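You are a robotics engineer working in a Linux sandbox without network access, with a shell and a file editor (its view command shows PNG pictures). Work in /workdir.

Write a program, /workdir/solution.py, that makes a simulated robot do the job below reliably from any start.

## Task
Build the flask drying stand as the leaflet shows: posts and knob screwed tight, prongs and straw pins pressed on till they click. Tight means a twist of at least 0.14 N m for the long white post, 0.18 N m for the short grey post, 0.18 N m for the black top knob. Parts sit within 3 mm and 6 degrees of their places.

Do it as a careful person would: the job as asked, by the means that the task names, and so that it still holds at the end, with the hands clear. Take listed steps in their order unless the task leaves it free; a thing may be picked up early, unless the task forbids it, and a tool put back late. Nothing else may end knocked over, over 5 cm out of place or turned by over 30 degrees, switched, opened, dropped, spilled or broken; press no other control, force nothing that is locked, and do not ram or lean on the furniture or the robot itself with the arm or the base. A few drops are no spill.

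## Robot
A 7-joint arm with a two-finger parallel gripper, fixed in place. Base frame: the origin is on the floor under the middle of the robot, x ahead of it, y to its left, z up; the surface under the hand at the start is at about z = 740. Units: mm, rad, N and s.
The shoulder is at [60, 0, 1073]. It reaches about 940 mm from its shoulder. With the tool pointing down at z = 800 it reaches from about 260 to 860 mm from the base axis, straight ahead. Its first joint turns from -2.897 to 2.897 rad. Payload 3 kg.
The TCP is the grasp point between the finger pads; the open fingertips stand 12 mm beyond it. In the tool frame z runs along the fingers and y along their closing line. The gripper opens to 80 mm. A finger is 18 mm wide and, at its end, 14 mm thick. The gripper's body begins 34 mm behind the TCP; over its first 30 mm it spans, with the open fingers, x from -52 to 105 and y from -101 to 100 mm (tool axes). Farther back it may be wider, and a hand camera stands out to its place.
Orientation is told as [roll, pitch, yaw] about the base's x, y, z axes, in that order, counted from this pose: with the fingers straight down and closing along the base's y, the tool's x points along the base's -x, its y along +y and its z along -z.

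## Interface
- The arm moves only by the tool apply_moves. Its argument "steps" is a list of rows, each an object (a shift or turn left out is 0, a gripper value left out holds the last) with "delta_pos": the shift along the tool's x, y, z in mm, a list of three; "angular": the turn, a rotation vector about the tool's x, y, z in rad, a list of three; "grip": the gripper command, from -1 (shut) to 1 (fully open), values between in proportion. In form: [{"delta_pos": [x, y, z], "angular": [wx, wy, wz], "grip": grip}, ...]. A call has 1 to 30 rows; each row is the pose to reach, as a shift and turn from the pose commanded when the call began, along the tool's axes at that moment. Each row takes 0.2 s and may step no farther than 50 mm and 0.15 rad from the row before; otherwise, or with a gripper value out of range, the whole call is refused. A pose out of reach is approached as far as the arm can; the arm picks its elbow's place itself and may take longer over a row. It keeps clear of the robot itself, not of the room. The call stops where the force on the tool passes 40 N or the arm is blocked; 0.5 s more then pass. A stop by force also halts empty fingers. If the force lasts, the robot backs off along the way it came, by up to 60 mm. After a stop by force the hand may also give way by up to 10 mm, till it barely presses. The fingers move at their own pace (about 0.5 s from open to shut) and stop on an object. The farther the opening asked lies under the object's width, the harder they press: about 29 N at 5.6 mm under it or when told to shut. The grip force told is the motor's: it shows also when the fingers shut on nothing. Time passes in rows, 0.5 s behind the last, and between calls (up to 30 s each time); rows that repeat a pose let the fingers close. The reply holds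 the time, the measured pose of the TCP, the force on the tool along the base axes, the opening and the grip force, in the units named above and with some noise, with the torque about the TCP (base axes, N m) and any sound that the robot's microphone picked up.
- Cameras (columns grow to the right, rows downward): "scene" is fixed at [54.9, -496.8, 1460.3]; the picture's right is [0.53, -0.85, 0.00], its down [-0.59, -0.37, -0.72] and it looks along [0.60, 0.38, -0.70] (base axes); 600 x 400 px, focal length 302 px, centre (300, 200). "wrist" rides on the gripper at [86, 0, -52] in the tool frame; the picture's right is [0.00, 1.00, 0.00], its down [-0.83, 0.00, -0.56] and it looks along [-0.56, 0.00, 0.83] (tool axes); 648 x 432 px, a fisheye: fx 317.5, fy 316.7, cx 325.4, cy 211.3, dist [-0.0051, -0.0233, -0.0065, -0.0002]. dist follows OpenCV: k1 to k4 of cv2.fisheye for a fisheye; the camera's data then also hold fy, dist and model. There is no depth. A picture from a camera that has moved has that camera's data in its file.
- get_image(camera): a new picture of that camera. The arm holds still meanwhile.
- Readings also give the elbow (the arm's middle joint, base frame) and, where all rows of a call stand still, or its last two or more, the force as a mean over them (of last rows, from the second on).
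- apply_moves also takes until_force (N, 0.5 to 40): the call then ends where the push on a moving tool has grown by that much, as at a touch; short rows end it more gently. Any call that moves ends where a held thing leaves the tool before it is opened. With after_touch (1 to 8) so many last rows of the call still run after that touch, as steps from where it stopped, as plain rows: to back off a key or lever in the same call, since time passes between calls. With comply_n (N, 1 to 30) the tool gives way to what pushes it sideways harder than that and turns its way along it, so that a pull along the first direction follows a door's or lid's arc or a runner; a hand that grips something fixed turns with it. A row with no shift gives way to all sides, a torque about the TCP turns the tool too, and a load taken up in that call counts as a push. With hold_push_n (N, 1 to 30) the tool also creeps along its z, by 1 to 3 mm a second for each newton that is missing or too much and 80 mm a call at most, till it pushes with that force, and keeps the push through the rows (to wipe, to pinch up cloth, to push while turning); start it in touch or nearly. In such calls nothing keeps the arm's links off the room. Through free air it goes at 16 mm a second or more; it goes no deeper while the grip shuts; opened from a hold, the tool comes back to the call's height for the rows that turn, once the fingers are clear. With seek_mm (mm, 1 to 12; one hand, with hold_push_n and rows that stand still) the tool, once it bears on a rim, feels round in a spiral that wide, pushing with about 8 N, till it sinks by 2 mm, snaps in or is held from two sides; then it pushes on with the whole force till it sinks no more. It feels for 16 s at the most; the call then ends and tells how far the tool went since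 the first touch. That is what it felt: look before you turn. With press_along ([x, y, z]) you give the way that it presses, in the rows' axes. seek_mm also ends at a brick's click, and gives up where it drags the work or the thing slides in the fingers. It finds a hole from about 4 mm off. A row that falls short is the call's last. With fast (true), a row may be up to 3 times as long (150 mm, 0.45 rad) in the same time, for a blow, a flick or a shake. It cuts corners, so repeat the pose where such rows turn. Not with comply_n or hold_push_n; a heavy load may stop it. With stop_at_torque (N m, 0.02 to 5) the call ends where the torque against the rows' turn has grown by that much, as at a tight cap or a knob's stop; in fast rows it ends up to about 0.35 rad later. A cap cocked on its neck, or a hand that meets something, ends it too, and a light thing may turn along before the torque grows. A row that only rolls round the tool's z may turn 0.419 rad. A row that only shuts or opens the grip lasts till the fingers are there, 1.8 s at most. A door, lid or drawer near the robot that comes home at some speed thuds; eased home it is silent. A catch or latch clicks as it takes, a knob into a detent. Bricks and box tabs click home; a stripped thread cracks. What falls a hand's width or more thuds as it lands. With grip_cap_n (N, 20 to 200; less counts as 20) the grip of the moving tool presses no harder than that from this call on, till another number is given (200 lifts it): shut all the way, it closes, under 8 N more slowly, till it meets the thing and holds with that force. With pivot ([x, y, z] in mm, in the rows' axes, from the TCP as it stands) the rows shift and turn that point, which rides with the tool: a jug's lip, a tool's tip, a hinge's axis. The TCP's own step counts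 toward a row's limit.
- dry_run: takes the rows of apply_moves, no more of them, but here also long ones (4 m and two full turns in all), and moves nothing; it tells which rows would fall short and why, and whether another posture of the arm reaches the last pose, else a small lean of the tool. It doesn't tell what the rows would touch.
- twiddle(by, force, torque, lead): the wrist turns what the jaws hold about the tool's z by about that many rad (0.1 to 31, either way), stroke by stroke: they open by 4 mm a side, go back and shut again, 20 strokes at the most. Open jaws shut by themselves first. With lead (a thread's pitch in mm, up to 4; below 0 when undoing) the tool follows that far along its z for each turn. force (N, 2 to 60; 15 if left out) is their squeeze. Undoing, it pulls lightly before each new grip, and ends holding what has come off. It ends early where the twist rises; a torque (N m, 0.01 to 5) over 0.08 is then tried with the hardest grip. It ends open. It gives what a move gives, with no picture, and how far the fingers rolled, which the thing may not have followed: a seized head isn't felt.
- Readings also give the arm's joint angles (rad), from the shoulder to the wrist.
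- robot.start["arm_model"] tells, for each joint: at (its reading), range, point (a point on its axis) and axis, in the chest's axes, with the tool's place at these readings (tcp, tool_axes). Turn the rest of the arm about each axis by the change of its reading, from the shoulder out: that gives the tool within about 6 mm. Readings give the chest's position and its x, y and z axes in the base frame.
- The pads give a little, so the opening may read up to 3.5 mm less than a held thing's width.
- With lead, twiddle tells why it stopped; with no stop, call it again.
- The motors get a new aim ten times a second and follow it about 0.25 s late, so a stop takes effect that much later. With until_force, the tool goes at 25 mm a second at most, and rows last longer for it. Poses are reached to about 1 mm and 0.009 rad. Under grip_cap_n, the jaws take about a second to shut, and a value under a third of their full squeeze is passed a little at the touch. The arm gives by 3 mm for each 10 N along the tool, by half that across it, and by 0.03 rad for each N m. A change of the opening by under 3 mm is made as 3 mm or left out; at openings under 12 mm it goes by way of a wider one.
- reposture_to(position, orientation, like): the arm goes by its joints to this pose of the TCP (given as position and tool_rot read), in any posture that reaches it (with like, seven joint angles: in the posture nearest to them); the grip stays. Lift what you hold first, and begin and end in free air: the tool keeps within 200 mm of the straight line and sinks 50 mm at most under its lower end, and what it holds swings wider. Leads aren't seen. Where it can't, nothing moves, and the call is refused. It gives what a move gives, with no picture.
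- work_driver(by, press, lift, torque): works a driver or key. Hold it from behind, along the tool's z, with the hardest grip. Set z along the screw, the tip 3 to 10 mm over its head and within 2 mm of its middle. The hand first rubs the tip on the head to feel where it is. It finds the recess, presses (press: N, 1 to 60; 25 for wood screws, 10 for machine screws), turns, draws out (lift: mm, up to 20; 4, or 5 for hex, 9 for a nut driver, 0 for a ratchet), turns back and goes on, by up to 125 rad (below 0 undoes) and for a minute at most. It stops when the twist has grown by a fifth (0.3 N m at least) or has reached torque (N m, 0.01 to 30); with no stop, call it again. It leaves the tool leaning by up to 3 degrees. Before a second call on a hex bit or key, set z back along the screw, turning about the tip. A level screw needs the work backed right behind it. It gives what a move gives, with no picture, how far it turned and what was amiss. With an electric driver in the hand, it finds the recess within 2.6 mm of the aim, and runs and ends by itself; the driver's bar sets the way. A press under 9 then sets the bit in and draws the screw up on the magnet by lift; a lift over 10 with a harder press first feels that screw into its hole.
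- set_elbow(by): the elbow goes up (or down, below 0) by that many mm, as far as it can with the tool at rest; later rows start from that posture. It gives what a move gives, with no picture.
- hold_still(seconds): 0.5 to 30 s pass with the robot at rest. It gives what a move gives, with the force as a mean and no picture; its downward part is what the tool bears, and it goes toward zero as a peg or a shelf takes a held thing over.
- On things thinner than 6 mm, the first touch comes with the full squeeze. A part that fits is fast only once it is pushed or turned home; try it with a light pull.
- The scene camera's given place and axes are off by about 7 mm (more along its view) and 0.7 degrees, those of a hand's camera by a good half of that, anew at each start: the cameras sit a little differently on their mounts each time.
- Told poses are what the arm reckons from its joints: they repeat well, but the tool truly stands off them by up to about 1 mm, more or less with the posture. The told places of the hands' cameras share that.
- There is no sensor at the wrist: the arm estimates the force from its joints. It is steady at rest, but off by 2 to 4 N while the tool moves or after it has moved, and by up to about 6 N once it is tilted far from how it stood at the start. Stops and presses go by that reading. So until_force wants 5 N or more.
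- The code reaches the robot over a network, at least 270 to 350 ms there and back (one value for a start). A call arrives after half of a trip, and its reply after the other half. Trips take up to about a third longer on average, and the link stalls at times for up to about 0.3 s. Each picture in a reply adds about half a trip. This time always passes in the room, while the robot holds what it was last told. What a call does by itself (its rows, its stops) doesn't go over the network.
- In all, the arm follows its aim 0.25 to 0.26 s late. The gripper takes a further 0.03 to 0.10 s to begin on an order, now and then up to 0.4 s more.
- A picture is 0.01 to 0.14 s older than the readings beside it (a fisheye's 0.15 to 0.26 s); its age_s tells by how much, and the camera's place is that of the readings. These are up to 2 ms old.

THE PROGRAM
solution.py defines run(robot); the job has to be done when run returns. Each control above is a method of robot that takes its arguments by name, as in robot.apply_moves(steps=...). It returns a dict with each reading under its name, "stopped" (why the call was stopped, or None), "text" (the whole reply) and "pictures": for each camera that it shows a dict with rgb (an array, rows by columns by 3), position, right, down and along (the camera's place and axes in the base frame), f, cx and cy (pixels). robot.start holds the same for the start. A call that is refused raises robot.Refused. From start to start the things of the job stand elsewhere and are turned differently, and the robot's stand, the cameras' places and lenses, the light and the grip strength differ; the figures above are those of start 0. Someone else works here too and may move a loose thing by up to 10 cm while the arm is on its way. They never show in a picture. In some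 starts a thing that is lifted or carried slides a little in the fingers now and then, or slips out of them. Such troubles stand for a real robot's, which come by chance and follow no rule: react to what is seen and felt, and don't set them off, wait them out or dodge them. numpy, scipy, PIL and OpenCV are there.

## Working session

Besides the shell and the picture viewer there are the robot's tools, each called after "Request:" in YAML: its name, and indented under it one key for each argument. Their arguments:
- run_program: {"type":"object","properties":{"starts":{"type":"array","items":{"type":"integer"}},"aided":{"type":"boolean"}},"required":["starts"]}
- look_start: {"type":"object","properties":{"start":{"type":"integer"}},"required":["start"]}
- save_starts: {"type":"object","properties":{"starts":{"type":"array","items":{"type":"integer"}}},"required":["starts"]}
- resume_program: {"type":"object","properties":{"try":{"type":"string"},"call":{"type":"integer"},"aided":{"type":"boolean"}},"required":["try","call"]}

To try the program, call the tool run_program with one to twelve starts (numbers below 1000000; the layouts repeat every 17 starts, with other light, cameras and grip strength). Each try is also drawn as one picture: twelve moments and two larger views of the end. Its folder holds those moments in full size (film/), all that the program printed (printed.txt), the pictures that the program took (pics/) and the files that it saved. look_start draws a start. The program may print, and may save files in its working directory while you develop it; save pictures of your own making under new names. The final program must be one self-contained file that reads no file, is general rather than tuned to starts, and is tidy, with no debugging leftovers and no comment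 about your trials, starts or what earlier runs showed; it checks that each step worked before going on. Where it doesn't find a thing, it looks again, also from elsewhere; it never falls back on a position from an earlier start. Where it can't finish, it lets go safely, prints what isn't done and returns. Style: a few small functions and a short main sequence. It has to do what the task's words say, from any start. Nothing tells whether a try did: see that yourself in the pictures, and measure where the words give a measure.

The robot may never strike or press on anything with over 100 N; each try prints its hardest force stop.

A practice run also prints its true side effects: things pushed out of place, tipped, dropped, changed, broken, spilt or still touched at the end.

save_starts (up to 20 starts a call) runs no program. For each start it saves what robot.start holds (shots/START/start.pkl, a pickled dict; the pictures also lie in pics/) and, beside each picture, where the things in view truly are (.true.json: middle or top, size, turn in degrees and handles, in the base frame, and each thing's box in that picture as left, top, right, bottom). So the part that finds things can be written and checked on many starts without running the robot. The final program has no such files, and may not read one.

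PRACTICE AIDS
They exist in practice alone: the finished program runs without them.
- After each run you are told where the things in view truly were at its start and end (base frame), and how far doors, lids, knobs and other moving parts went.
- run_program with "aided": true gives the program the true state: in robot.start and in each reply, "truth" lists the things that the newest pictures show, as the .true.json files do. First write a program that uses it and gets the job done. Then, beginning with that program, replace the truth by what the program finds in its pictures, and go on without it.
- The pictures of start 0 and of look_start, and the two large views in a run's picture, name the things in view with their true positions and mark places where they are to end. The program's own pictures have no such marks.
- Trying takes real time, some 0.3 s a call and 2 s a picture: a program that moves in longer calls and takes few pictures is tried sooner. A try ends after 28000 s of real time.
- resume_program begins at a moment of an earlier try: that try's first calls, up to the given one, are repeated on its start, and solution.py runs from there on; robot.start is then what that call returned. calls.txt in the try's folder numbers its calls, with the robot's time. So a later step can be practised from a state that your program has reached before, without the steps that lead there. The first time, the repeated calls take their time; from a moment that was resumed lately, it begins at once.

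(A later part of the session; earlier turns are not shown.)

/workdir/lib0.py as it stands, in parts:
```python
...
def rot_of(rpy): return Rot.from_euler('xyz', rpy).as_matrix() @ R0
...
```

Request:
run_program:
  starts: [0]
  aided: true

```text
start 0: the program ran to its end; ended at 46 s after 33 calls; force stops 0; side effects: none; picture: runs/003_start0/film.png
truly, at the start (base frame, mm): white drip tray middle [501.0, 343.0, 750.0], turned 53.0 degrees; green prong tip middle [877.0, 295.0, 752.0], turned -163.0 degrees; green prong tip middle [721.0, 297.0, 752.0], turned -58.0 degrees; green prong tip middle [649.0, -299.0, 752.0], turned 76.0 degrees; green prong tip middle [548.0, 51.0, 752.0], turned 33.0 degrees; brush cup middle [781.0, 181.0, 776.0], turned 166.0 degrees; green lid dish middle [539.0, -73.0, 750.0], turned -103.0 degrees; seal hanger middle [742.0, -319.0, 750.0], turned 48.0 degrees; flask prong middle [578.0, 171.0, 809.0], turned 19.0 degrees; flask prong middle [787.0, 279.0, 809.0], turned 68.0 degrees; flask prong middle [539.0, -266.0, 809.0], turned 100.0 degrees; flask prong middle [487.0, -398.0, 809.0], turned 78.0 degrees; straw pin middle [671.0, 197.0, 790.0], turned -56.0 degrees; straw pin middle [718.0, 249.0, 790.0], turned -124.0 degrees; long white post middle [624.0, -439.0, 795.0], turned 20.0 degrees; short grey post middle [650.0, -209.0, 782.0], turned -50.0 degrees
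truly, at the end (base frame, mm): white drip tray middle [501.0, 343.0, 750.0], turned 53.0 degrees; green prong tip middle [877.0, 295.0, 752.0], turned -163.0 degrees; green prong tip middle [721.0, 297.0, 752.0], turned -58.0 degrees; green prong tip middle [649.0, -299.0, 752.0], turned 76.0 degrees; green prong tip middle [548.0, 51.0, 752.0], turned 33.0 degrees; brush cup middle [781.0, 181.0, 776.0], turned 166.0 degrees; green lid dish middle [539.0, -73.0, 750.0], turned -103.0 degrees; seal hanger middle [742.0, -319.0, 750.0], turned 48.0 degrees; flask prong middle [578.0, 171.0, 809.0], turned 19.0 degrees; flask prong middle [787.0, 279.0, 809.0], turned 68.0 degrees; flask prong middle [539.0, -266.0, 809.0], turned 100.0 degrees; flask prong middle [487.0, -398.0, 809.0], turned 78.0 degrees; straw pin middle [671.0, 197.0, 790.0], turned -56.0 degrees; straw pin middle [718.0, 249.0, 790.0], turned -124.0 degrees; long white post middle [624.0, -439.0, 795.0], turned 20.0 degrees; short grey post middle [650.0, -209.0, 782.0], turned -50.0 degrees
time: 4.1
position: [800.4, -70.0, 1040.5]
tool_rot: [-0.002, -0.541, 0.002]
force: [-0.4, 1.3, -0.7]
wrist_torque: [-0.31, 0.12, 0.03]
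grip_width: 80.0
grasp_force: 0.0
joint angles: [0.157, 0.428, -0.272, 1.772, 0.346, 0.435, -0.339]
elbow: [263.9, 9.9, 1327.8]
joints allow a turn about the tool's z of: [2.793, -4.014]
chest position: [-0.0, -0.1, 1073.0]
chest axes: [[1.0, 0.0, 0.0], [0.0, 1.0, 0.0], [0.0, 0.0, 1.0]]
dict_keys(['stopped', 'text', 'time', 'position', 'tool_rot', 'force', 'wrist_torque', 'grip_width', 'grasp_force', 'joint angles', 'elbow', "joints allow a turn about the tool's z of", 'chest position', 'chest axes', 'truth', 'pictures']) dict_keys([])
[937.5, -172.6, 1022.7] [ 950.49801816 -190.         1029.61484385] [0.0, -0.538, 0.002]
[902.9, -172.2, 952.2] [ 915.49801816 -190.          959.61484385] [0.0, -0.541, 0.002]
[938.0, -52.6, 1023.9] [ 950.49801816  -70.         1029.61484385] [0.0, -0.541, 0.002]
[903.2, -51.8, 952.5] [915.49801816 -70.         959.61484385] [-0.002, -0.541, 0.002]
[939.0, 66.6, 1022.9] [ 950.49801816   50.         1029.61484385] [0.0, -0.541, 0.002]
[902.8, 67.0, 953.1] [915.49801816  50.         959.61484385] [0.0, -0.543, 0.002]
[842.4, -171.1, 939.0] [ 854.6165309 -190.         946.1221004] [0.0, -0.202, 0.002]
[841.9, -53.6, 939.1] [854.6165309 -70.        946.1221004] [0.0, -0.202, 0.0]
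[842.0, 67.4, 939.1] [854.6165309  50.        946.1221004] [-0.002, -0.202, 0.002]
[674.1, -32.3, 960.4] [686. -50. 968.] [-0.003, 0.0, -0.004]
[673.6, -32.1, 891.0] [686. -50. 898.] [-0.003, 0.0, -0.004]
[573.5, -31.1, 891.0] [586. -50. 898.] [-0.004, -0.004, -0.004]
[762.5, -31.3, 909.1] [774.82024303 -50.         915.76971474] [-0.002, 0.449, -0.002]
[762.5, -31.4, 858.6] [774.82024303 -50.         865.76971474] [-0.003, 0.45, -0.003]
```

```bash
cd /workdir; ls -R runs/003_start0 | head -70; cat runs/003_start0/calls.txt | head -12; python3 -c "
import pickle,cv2
P=pickle.load(open('runs/003_start0/P.pkl','rb'))
for i,p in enumerate(P): cv2.imwrite(f'tmp/p{i}.png',cv2.resize(p['rgb'][::-1,::-1,::-1],None,fx=2,fy=2,interpolation=cv2.INTER_CUBIC))
"
```

```text
runs/003_start0:
P.pkl
calls.txt
film
film.png
pics
printed.txt
solution.py

runs/003_start0/film:
00_0s.png
01_7s.png
02_12s.png
03_12s.png
04_18s.png
05_23s.png
06_29s.png
07_34s.png
08_39s.png
09_39s.png
10_44s.png
11_46s.png

runs/003_start0/pics:
000_scene.json
000_scene.png
000_wrist.json
000_wrist.png
002_wrist.json
002_wrist.png
005_wrist.json
005_wrist.png
007_wrist.json
007_wrist.png
010_wrist.json
010_wrist.png
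012_wrist.json
012_wrist.png
015_wrist.json
015_wrist.png
017_wrist.json
017_wrist.png
019_wrist.json
019_wrist.png
024_wrist.json
024_wrist.png
026_wrist.json
026_wrist.png
028_wrist.json
028_wrist.png
031_wrist.json
031_wrist.png
033_wrist.json
033_wrist.png
036_wrist.json
036_wrist.png
038_wrist.json
038_wrist.png
041_wrist.json
041_wrist.png
1 4.1 s apply_moves
2 4.4 s get_image
3 6.9 s apply_moves
4 7.4 s get_image
5 9.4 s apply_moves
6 9.8 s get_image
7 12.4 s apply_moves
8 12.8 s get_image
9 15.3 s apply_moves
10 15.7 s get_image
11 18.1 s apply_moves
12 18.5 s get_image
```

View /workdir/tmp/p1.png

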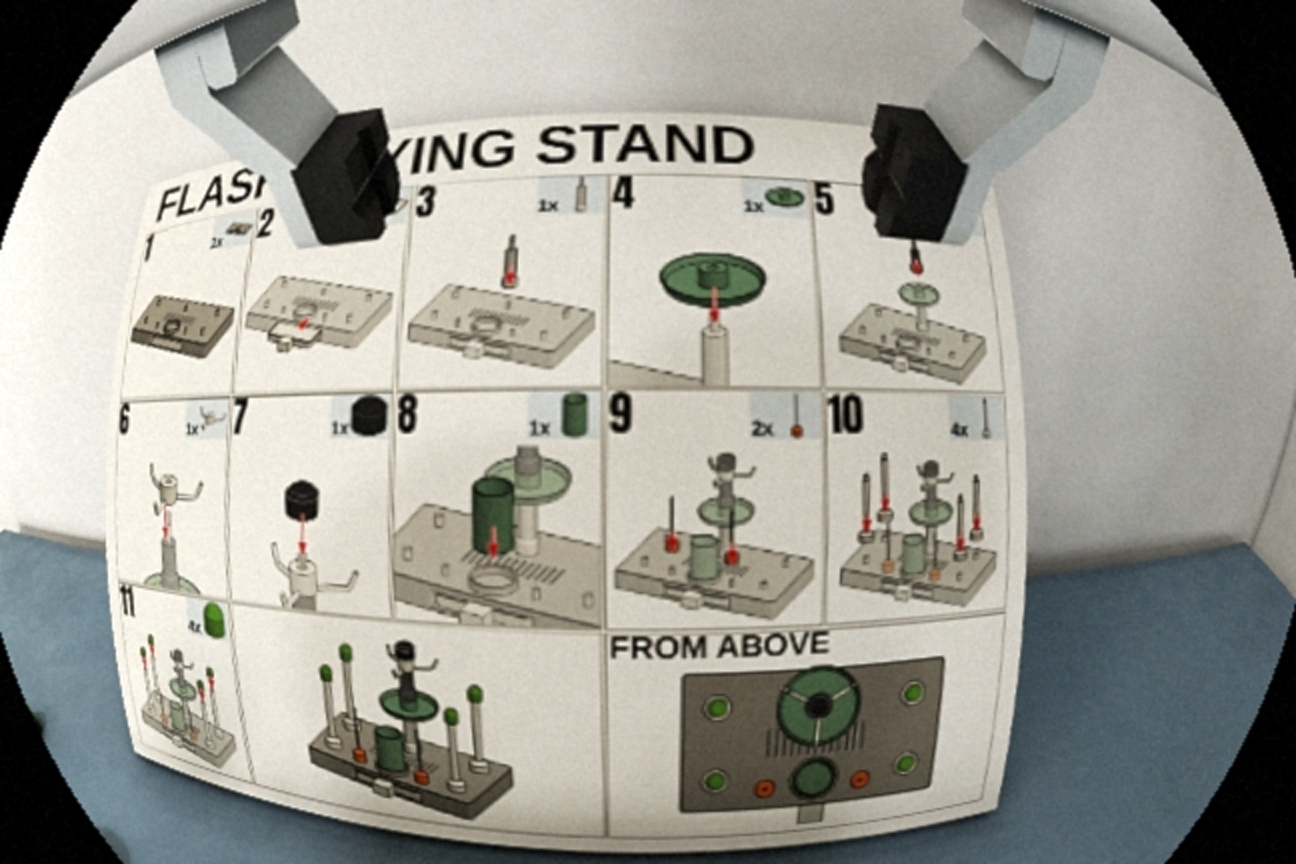

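View /workdir/tmp/p6.png

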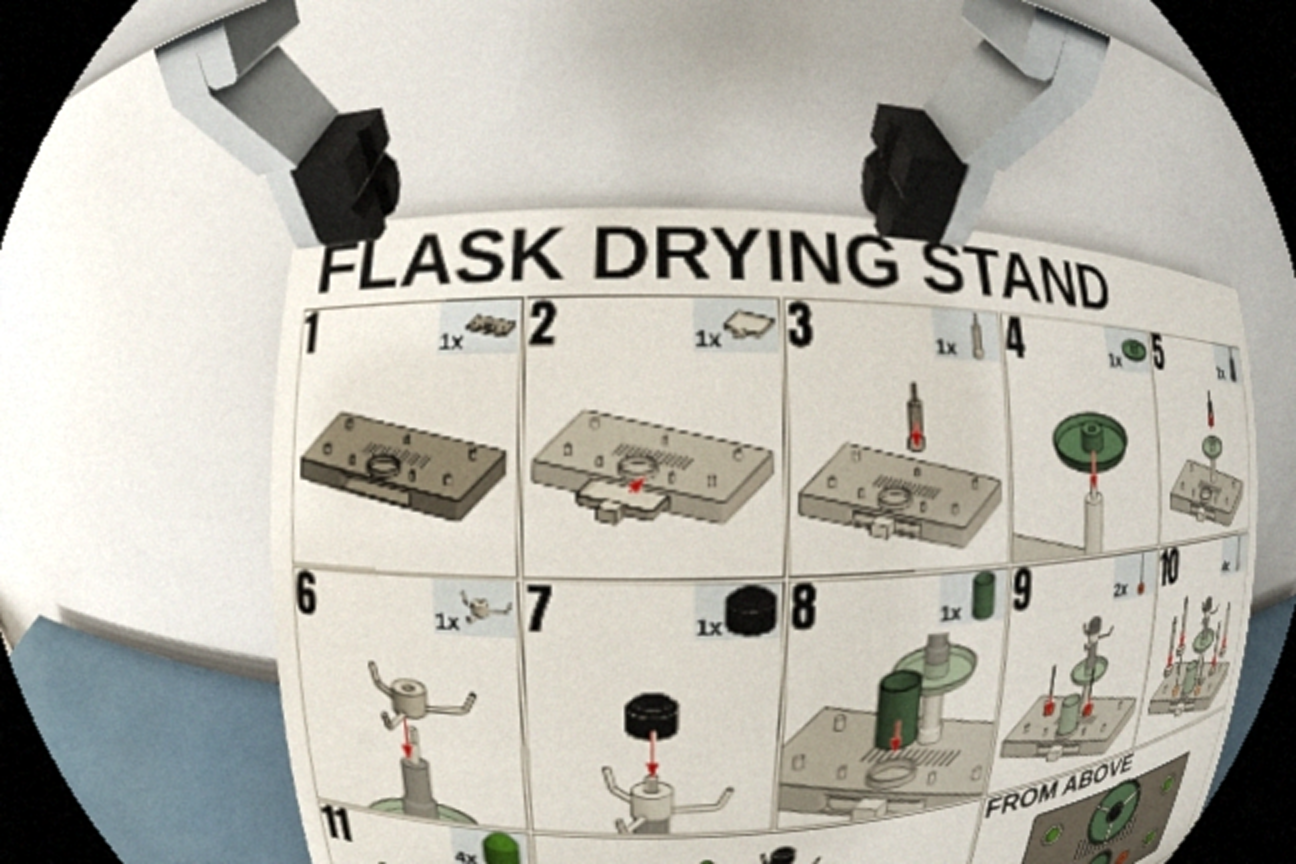

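View /workdir/tmp/p3.png

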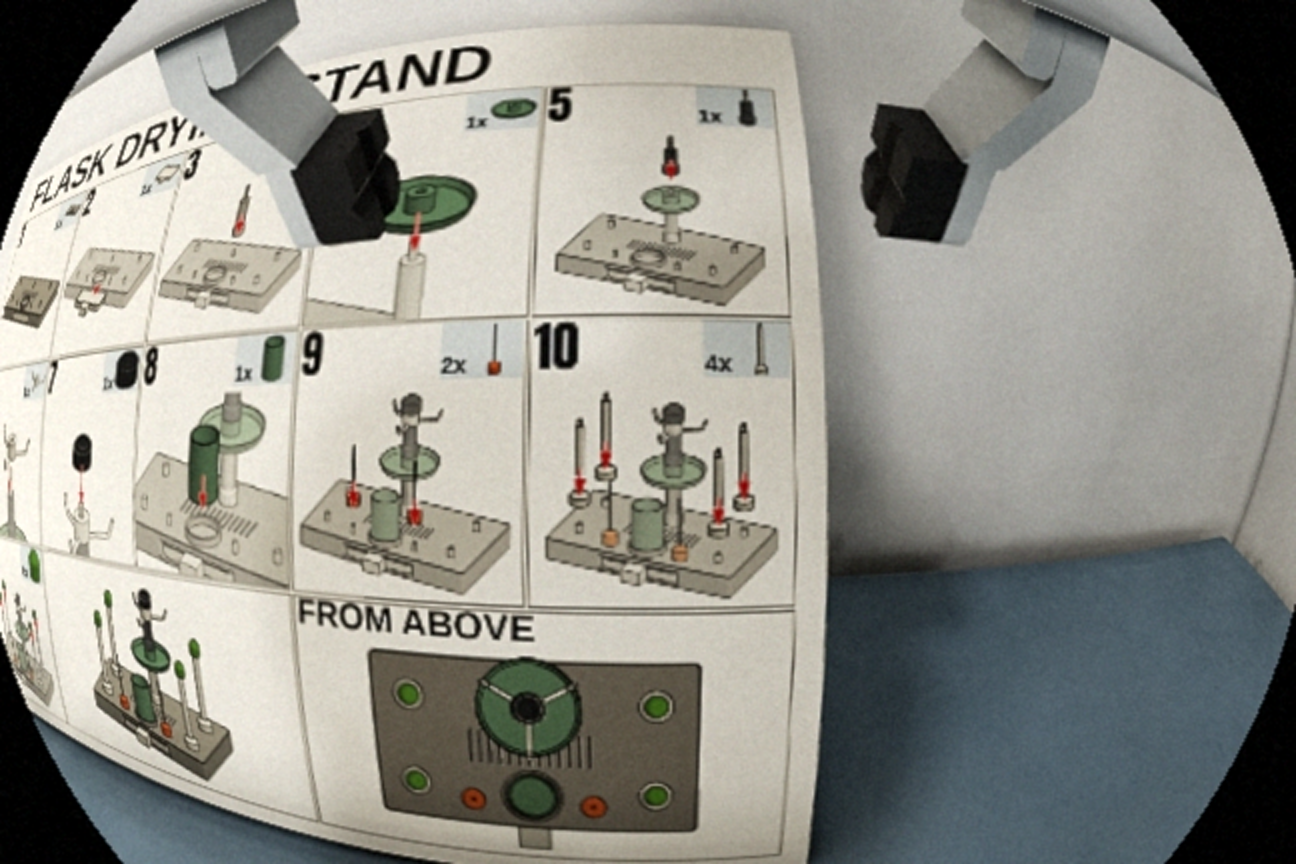

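View /workdir/tmp/p12.png

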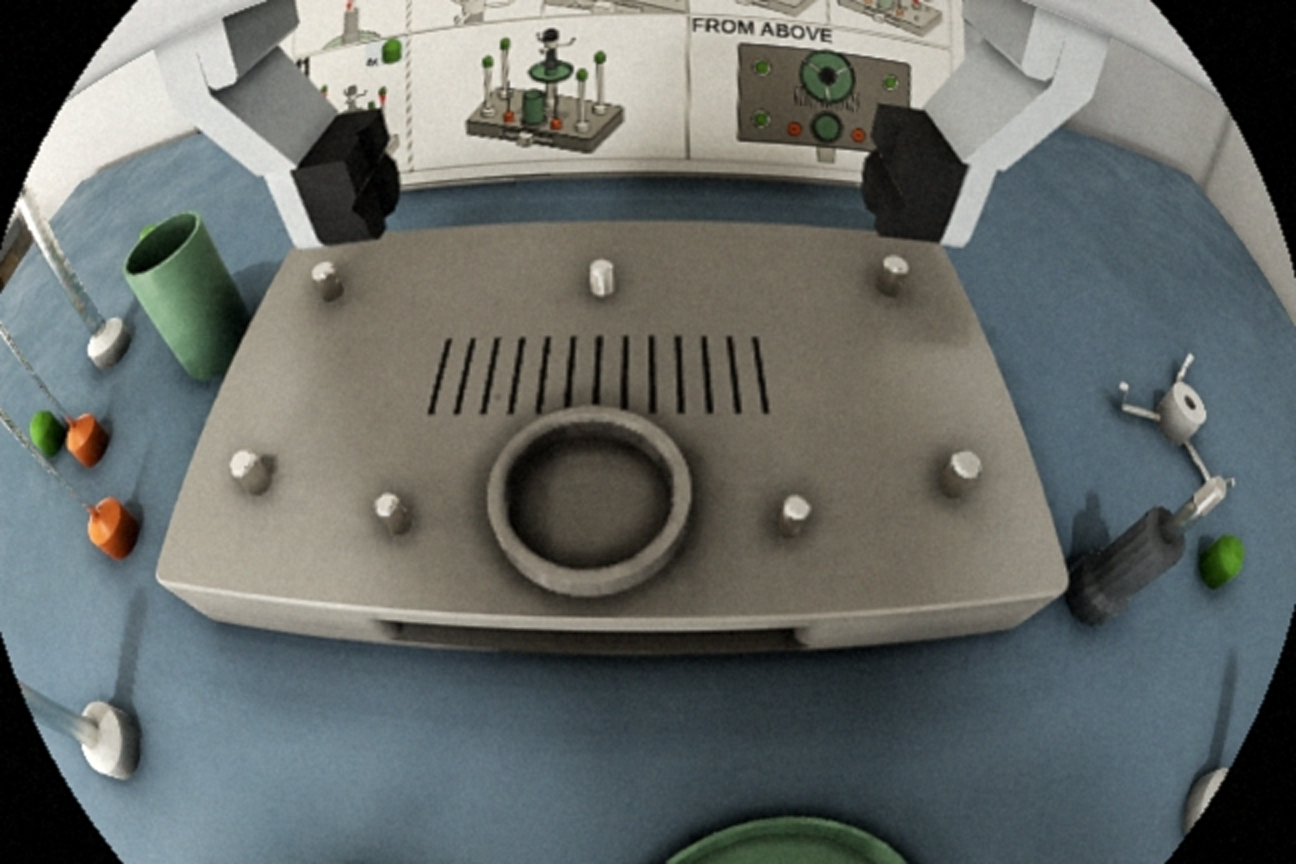

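View /workdir/tmp/p13.png

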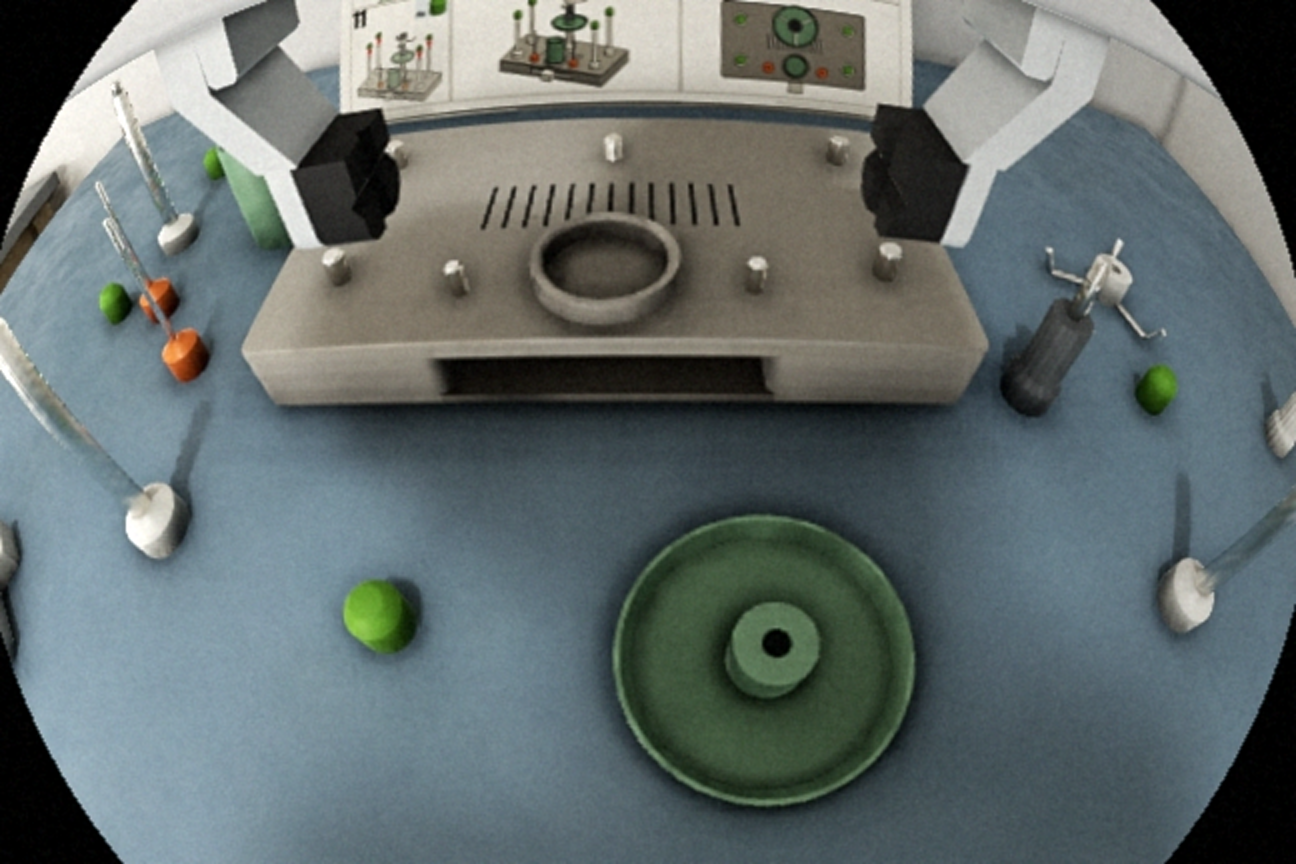

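View /workdir/tmp/sc1.png

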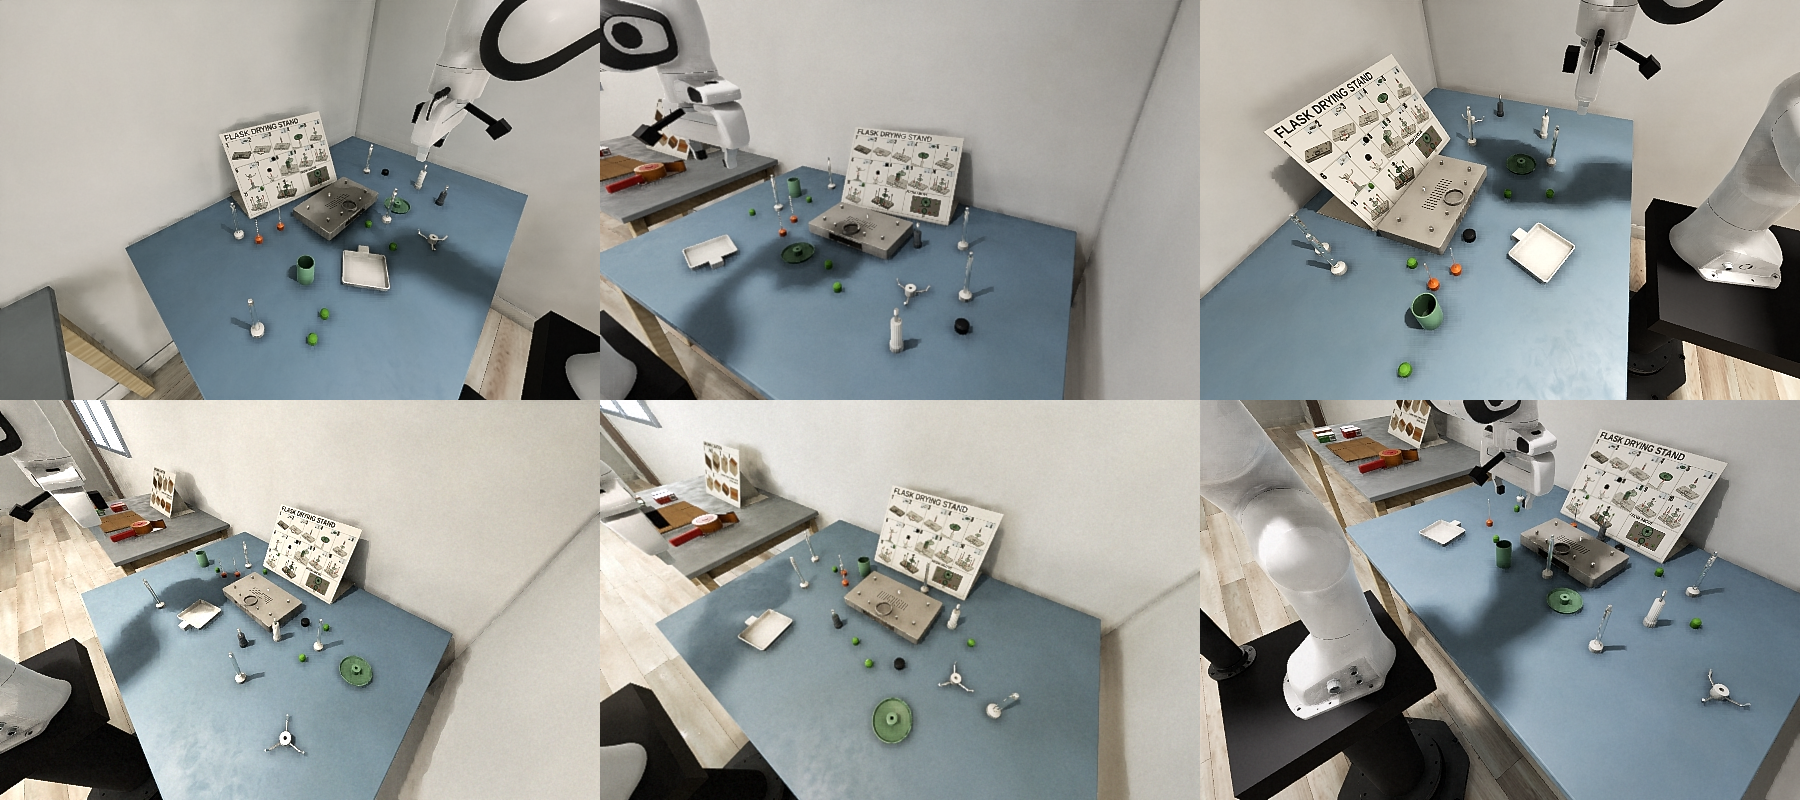

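View /workdir/tmp/wr2.png

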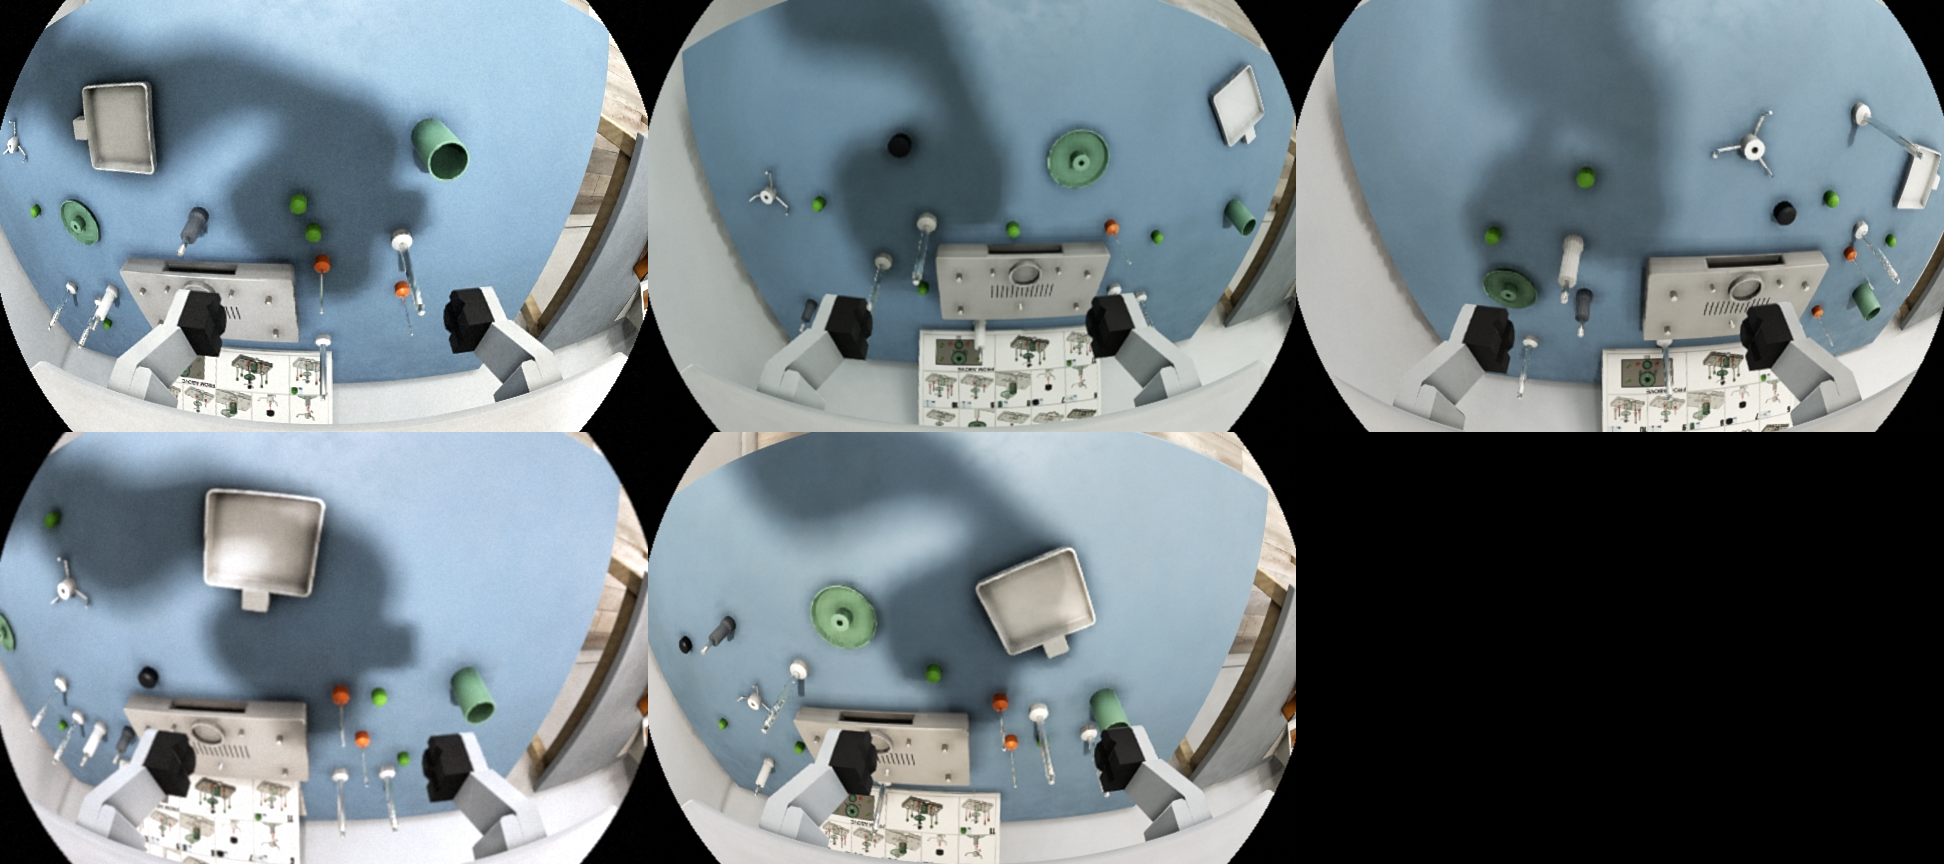

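View /workdir/runs/003_start0/film.png

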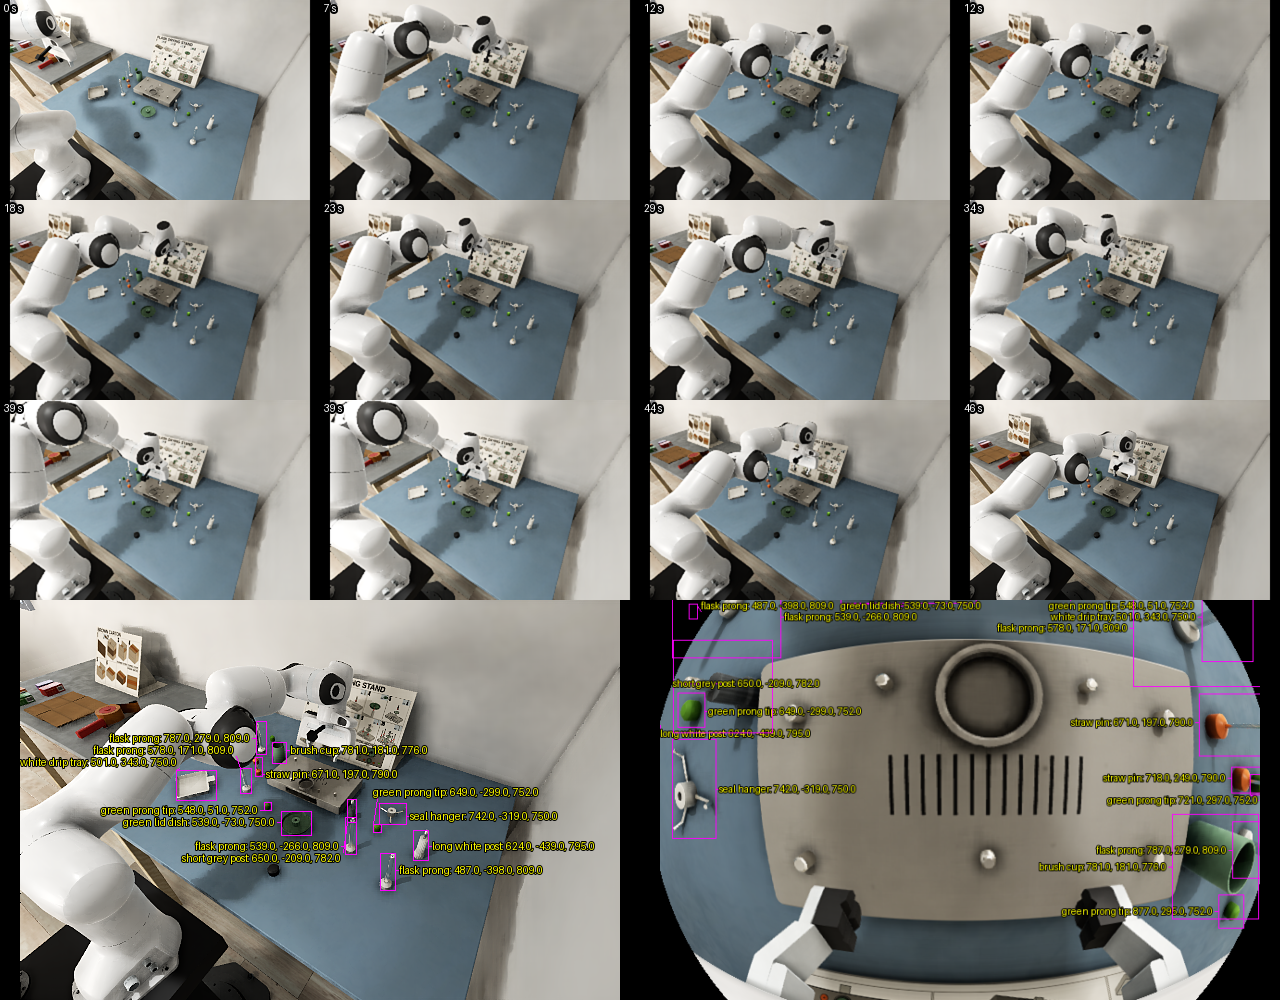

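```bash
cd /workdir; python3 -c "
import pickle,cv2,numpy as np
P=pickle.load(open('runs/003_start0/P.pkl','rb'))
im=P[3]['rgb'].astype(float); im2=P[14]['rgb'].astype(float)
f=lambda a:cv2.resize((255*(np.clip(a/255*2,0,1))**0.6).astype(np.uint8)[::-1,::-1,::-1],None,fx=6,fy=6,interpolation=cv2.INTER_CUBIC)
cv2.imwrite('tmp/a.png',np.hstack([f(im[290:400,140:240]),f(im2[290:400,430:530])]))
"
```

```text
(no output)
```

View /workdir/tmp/a.png

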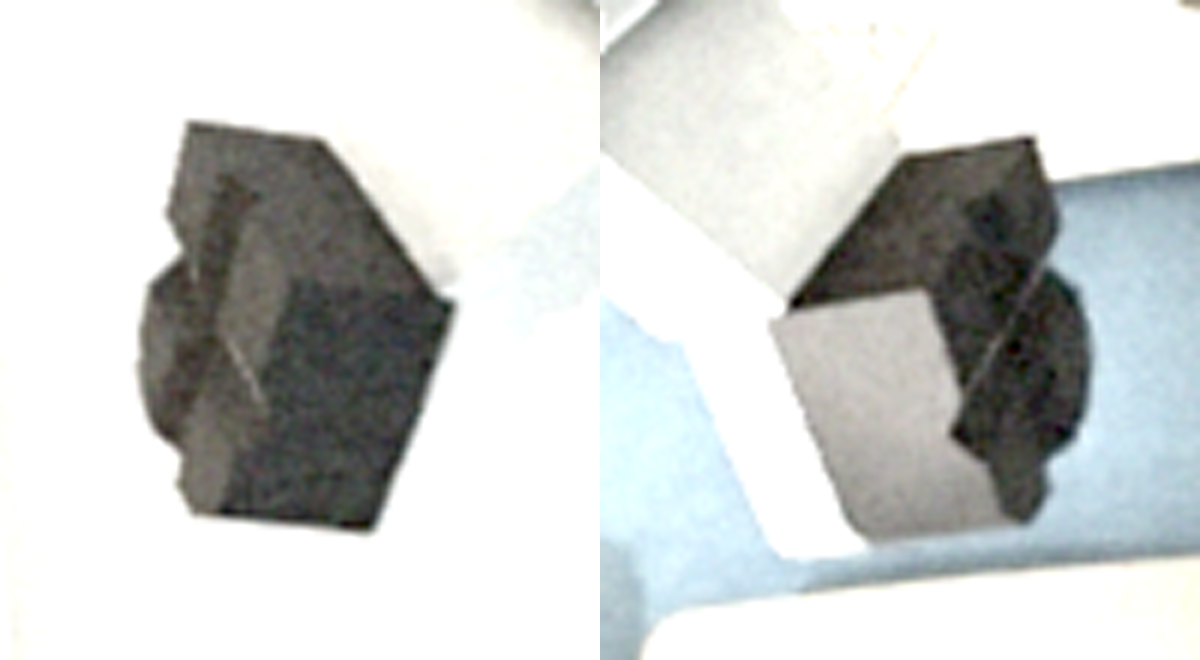

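```bash
cd /workdir; cat > arm0.py <<'E'
class Arm:
    def __init__(s, robot):
        s.r = robot; s.g = 1.0; s.note(robot.start)
    def note(s, rep):
        s.last = rep; s.p = np.array(rep['position'],float); s.R = rot_of(rep['tool_rot'])
        if rep['stopped']: print('STOP', rep['stopped'])
        return rep
    def go(s, p, R=None, g=None, step=45, hold=0, **kw):
        R = s.R if R is None else R
        if g is not None: s.g = g
        while True:
            d = s.R.T@(np.asarray(p,float)-s.p); w = Rot.from_matrix(s.R.T@R).as_rotvec()
            n = max(1,int(np.ceil(max(np.linalg.norm(d)/step, np.linalg.norm(w)/0.14)))); m = min(n,30-hold)
            st = [dict(delta_pos=(d*i/n).tolist(), angular=(w*i/n).tolist(), grip=s.g) for i in range(1,m+1)]
            st += [st[-1]]*hold
            s.note(s.r.apply_moves(steps=st, **kw))
            if s.last['stopped'] or m==n: return s.last
    def cam_to(s, c, R, **kw):
        return s.go(np.asarray(c,float)-R@np.array([86,0,-52.]), R, **kw)
    def look_at(s, t, dist, R):
        return s.cam_to(np.asarray(t,float)-dist*R@np.array([-0.43,0,0.9]), R, hold=1)
    def pic(s, cam='wrist'):
        rep = s.r.get_image(camera=cam); p = dict(rep['pictures'][cam]); p['tcp']=np.array(rep['position']); p['R']=rot_of(rep['tool_rot']); p['truth']=rep.get('truth'); p['w']=rep['grip_width']
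        return p
def RR(yaw=0,pitch=0): return rot_of([0,pitch,yaw])
E
cat lib0.py arm0.py > solution.py; cat >> solution.py <<'E'
def run(robot):
    a = Arm(robot); P=[]
    B=np.array([735,-50,775.])
    for yaw,pitch,d in [(0,0,300),(0,0,200),(0,-0.4,230),(0,0.4,220),(0.8,0,220),(1.57,0,220),(-0.8,0,220),(-1.57,0,220),(0,0.43,170)]:
        r=a.look_at(B,d,RR(yaw,pitch)); print(r['position'],r['tool_rot'],r['joint angles']); P.append(a.pic())
    a.go([600,-50,950],RR())
    for t,yaw in [((501,343,750),0),((671,197,770),0),((781,181,770),0),((578,171,790),0),((539,-73,750),0),((420,-130,750),0),((650,-209,780),0),((742,-319,750),0),((624,-439,790),-0.5),((487,-398,800),-0.5)]:
        for dy,pitch in ((0,0.3),(0,-0.5),(-1.2,-0.3)):
            R=RR(yaw+dy,pitch); t=np.array(t,float); v=R@np.array([-0.43,0,0.9])
            d=120
            while (t-d*v-R@np.array([86,0,-52.]))[2]<905 or (t-d*v)[2]<915: d+=5
            r=a.look_at(t,d,R); print(d,r['position'],r['tool_rot'],r['joint angles']); P.append(a.pic())
    pickle.dump(P,open('P.pkl','wb'))
E
```

```text
(no output)
```

Request:
run_program:
  starts: [0]
  aided: true

```text
start 0: the program crashed; ended at 4 s after 2 calls; force stops 0; side effects: none; picture: runs/004_start0/film.png
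truly, at the start (base frame, mm): white drip tray middle [501.0, 343.0, 750.0], turned 53.0 degrees; green prong tip middle [877.0, 295.0, 752.0], turned -163.0 degrees; green prong tip middle [721.0, 297.0, 752.0], turned -58.0 degrees; green prong tip middle [649.0, -299.0, 752.0], turned 76.0 degrees; green prong tip middle [548.0, 51.0, 752.0], turned 33.0 degrees; brush cup middle [781.0, 181.0, 776.0], turned 166.0 degrees; green lid dish middle [539.0, -73.0, 750.0], turned -103.0 degrees; seal hanger middle [742.0, -319.0, 750.0], turned 48.0 degrees; flask prong middle [578.0, 171.0, 809.0], turned 19.0 degrees; flask prong middle [787.0, 279.0, 809.0], turned 68.0 degrees; flask prong middle [539.0, -266.0, 809.0], turned 100.0 degrees; flask prong middle [487.0, -398.0, 809.0], turned 78.0 degrees; straw pin middle [671.0, 197.0, 790.0], turned -56.0 degrees; straw pin middle [718.0, 249.0, 790.0], turned -124.0 degrees; long white post middle [624.0, -439.0, 795.0], turned 20.0 degrees; short grey post middle [650.0, -209.0, 782.0], turned -50.0 degrees
truly, at the end (base frame, mm): white drip tray middle [501.0, 343.0, 750.0], turned 53.0 degrees; green prong tip middle [877.0, 295.0, 752.0], turned -163.0 degrees; green prong tip middle [721.0, 297.0, 752.0], turned -58.0 degrees; green prong tip middle [649.0, -299.0, 752.0], turned 76.0 degrees; green prong tip middle [548.0, 51.0, 752.0], turned 33.0 degrees; brush cup middle [781.0, 181.0, 776.0], turned 166.0 degrees; green lid dish middle [539.0, -73.0, 750.0], turned -103.0 degrees; seal hanger middle [742.0, -319.0, 750.0], turned 48.0 degrees; flask prong middle [578.0, 171.0, 809.0], turned 19.0 degrees; flask prong middle [787.0, 279.0, 809.0], turned 68.0 degrees; flask prong middle [539.0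, -266.0, 809.0], turned 100.0 degrees; flask prong middle [487.0, -398.0, 809.0], turned 78.0 degrees; straw pin middle [671.0, 197.0, 790.0], turned -56.0 degrees; straw pin middle [718.0, 249.0, 790.0], turned -124.0 degrees; long white post middle [624.0, -439.0, 795.0], turned 20.0 degrees; short grey post middle [650.0, -209.0, 782.0], turned -50.0 degrees
[691.9, -50.7, 993.1] [0.002, 0.002, 0.002] [0.29, 0.36, -0.408, 1.824, 0.169, 0.993, -0.19]
Traceback (most recent call last):
  File "solution.py", line 57, in run
    r=a.look_at(B,d,RR(yaw,pitch)); print(r['position'],r['tool_rot'],r['joint angles']); P.append(a.pic())
                                                                                                   ~~~~~^^
  File "solution.py", line 50, in pic
    rep = s.r.get_image(camera=cam); p = dict(rep['pictures'][cam]); p['tcp']=np.array(rep['position']); p['R']=rot_of(rep['tool_rot']); p['truth']=rep.get('truth'); p['w']=rep['grip_width']
                                                                                       ~~~^^^^^^^^^^^^
KeyError: 'position'
```

```bash
cd /workdir; sed -i "s/p\['tcp'\]=np.array(rep\['position'\]); p\['R'\]=rot_of(rep\['tool_rot'\]); p\['truth'\]=rep.get('truth'); p\['w'\]=rep\['grip_width'\]/p['tcp']=s.p.copy(); p['R']=s.R.copy(); p['truth']=rep.get('truth'); p['w']=s.last['grip_width']/" arm0.py solution.py; sed -i "s/^    pickle.dump/    print(robot.get_image(camera='scene')['text'])\n    pickle.dump/" solution.py
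```

```text
(no output)
```

Request:
run_program:
  starts: [0]

```text
start 0: the program ran to its end; ended at 133 s after 80 calls; force stops 0; side effects: none; picture: runs/005_start0/film.png
truly, at the start (base frame, mm): white drip tray middle [501.0, 343.0, 750.0], turned 53.0 degrees; green prong tip middle [877.0, 295.0, 752.0], turned -163.0 degrees; green prong tip middle [721.0, 297.0, 752.0], turned -58.0 degrees; green prong tip middle [649.0, -299.0, 752.0], turned 76.0 degrees; green prong tip middle [548.0, 51.0, 752.0], turned 33.0 degrees; brush cup middle [781.0, 181.0, 776.0], turned 166.0 degrees; green lid dish middle [539.0, -73.0, 750.0], turned -103.0 degrees; seal hanger middle [742.0, -319.0, 750.0], turned 48.0 degrees; flask prong middle [578.0, 171.0, 809.0], turned 19.0 degrees; flask prong middle [787.0, 279.0, 809.0], turned 68.0 degrees; flask prong middle [539.0, -266.0, 809.0], turned 100.0 degrees; flask prong middle [487.0, -398.0, 809.0], turned 78.0 degrees; straw pin middle [671.0, 197.0, 790.0], turned -56.0 degrees; straw pin middle [718.0, 249.0, 790.0], turned -124.0 degrees; long white post middle [624.0, -439.0, 795.0], turned 20.0 degrees; short grey post middle [650.0, -209.0, 782.0], turned -50.0 degrees
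truly, at the end (base frame, mm): white drip tray middle [501.0, 343.0, 750.0], turned 53.0 degrees; green prong tip middle [721.0, 297.0, 752.0], turned -58.0 degrees; green prong tip middle [649.0, -299.0, 752.0], turned 76.0 degrees; green prong tip middle [548.0, 51.0, 752.0], turned 33.0 degrees; brush cup middle [781.0, 181.0, 776.0], turned 166.0 degrees; green lid dish middle [539.0, -73.0, 750.0], turned -103.0 degrees; seal hanger middle [742.0, -319.0, 750.0], turned 48.0 degrees; flask prong middle [578.0, 171.0, 809.0], turned 19.0 degrees; flask prong middle [787.0, 279.0, 809.0], turned 68.0 degrees; flask prong middle [539.0, -266.0, 809.0], turned 100.0 degrees; flask prong middle [487.0, -398.0, 809.0], turned 78.0 degrees; straw pin middle [671.0, 197.0, 790.0], turned -56.0 degrees; straw pin middle [718.0, 249.0, 790.0], turned -124.0 degrees; long white post middle [624.0, -439.0, 795.0], turned 20.0 degrees; black top knob middle [365.0, -122.0, 751.0], turned -63.0 degrees
 [0.002, -0.298, -1.201] [1.105, 0.62, -0.726, 1.843, 0.134, 0.843, 1.583]
215 [793.7, 188.6, 907.9] [-0.042, 0.222, -0.173] [0.304, 1.262, -0.26, 0.436, 0.29, 1.679, 0.361]
250 [678.7, 181.4, 912.0] [-0.002, -0.503, -0.002] [0.719, 0.422, -0.429, 2.187, -0.044, 0.093, 0.412]
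220 [762.2, 229.2, 906.4] [-0.005, -0.306, -1.195] [0.857, 0.911, -0.684, 1.342, 0.253, 1.04, 1.456]
195 [616.7, 171.7, 907.0] [0.011, 0.3, 0.003] [0.597, 0.483, -0.361, 1.827, 0.269, 1.166, 0.103]
215 [504.0, 170.9, 911.2] [-0.004, -0.503, 0.0] [0.977, 0.042, -0.74, 2.599, -1.325, 0.096, 1.548]
195 [566.0, 203.4, 908.3] [-0.002, -0.3, -1.199] [0.972, 0.283, -0.534, 2.215, -0.237, 0.723, 1.834]
235 [572.4, -74.3, 906.9] [0.004, 0.304, 0.005] [0.344, 0.332, -0.496, 2.086, 0.127, 1.068, -0.236]
285 [408.8, -72.0, 912.2] [-0.004, -0.504, 0.0] [2.176, 0.48, -2.091, 2.927, 1.766, 0.347, -1.543]
245 [513.9, -9.7, 904.2] [-0.005, -0.299, -1.201] [1.676, 0.885, -1.496, 2.536, 0.974, 0.731, 0.627]
235 [453.6, -130.1, 907.1] [0.004, 0.3, 0.005] [1.218, 0.433, -1.494, 2.45, 0.403, 1.002, -0.613]
285 [338.5, -129.3, 910.0] [-0.002, -0.267, 0.002] [1.855, 0.89, -2.007, 3.033, 1.386, 0.857, -1.368]
245 [395.4, -66.2, 904.9] [-0.005, -0.298, -1.199] [1.927, 1.143, -1.651, 2.876, 1.269, 0.895, 0.326]
205 [687.3, -210.0, 908.3] [-0.004, 0.3, -0.003] [0.426, 1.058, -1.1, 1.389, 0.749, 1.491, -0.698]
235 [559.6, -208.8, 912.5] [0.0, -0.503, -0.004] [0.859, 0.466, -1.213, 2.381, 1.525, 0.529, -1.566]
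205 [635.0, -170.5, 905.6] [-0.004, -0.298, -1.194] [0.986, 1.012, -1.311, 2.082, 1.051, 0.822, 0.337]
235 [757.5, -300.2, 907.8] [-0.04, 0.227, -0.152] [-0.182, 1.339, -0.869, 0.438, 0.721, 1.71, -0.37]
285 [611.8, -318.7, 911.9] [0.002, -0.499, -0.005] [0.618, 1.03, -1.344, 2.058, 1.712, 1.065, -1.534]
245 [716.9, -255.4, 904.3] [-0.003, -0.302, -1.198] [0.67, 1.351, -1.405, 1.653, 1.272, 1.101, 0.284]
195 [660.0, -444.9, 906.9] [-0.012, 0.265, -0.543] [-0.391, 1.384, -1.114, 0.44, 1.002, 1.81, -0.251]
215 [559.7, -403.4, 910.9] [0.005, -0.505, -0.501] [0.442, 0.866, -1.187, 2.061, 1.592, 0.702, -1.199]
195 [628.3, -405.7, 907.8] [-0.009, -0.304, -1.7] [0.401, 1.255, -1.335, 1.637, 1.079, 1.075, 0.609]
185 [522.5, -416.2, 907.4] [0.005, 0.299, -0.497] [0.134, 0.997, -1.154, 1.592, 0.768, 1.445, -0.674]
200 [432.7, -368.7, 912.6] [0.0, -0.501, -0.504] [0.606, 0.511, -1.307, 2.435, 1.592, 0.503, -1.475]
180 [490.5, -373.9, 907.1] [-0.002, -0.302, -1.7] [0.653, 1.028, -1.365, 2.175, 1.07, 0.836, 0.394]
taken
```

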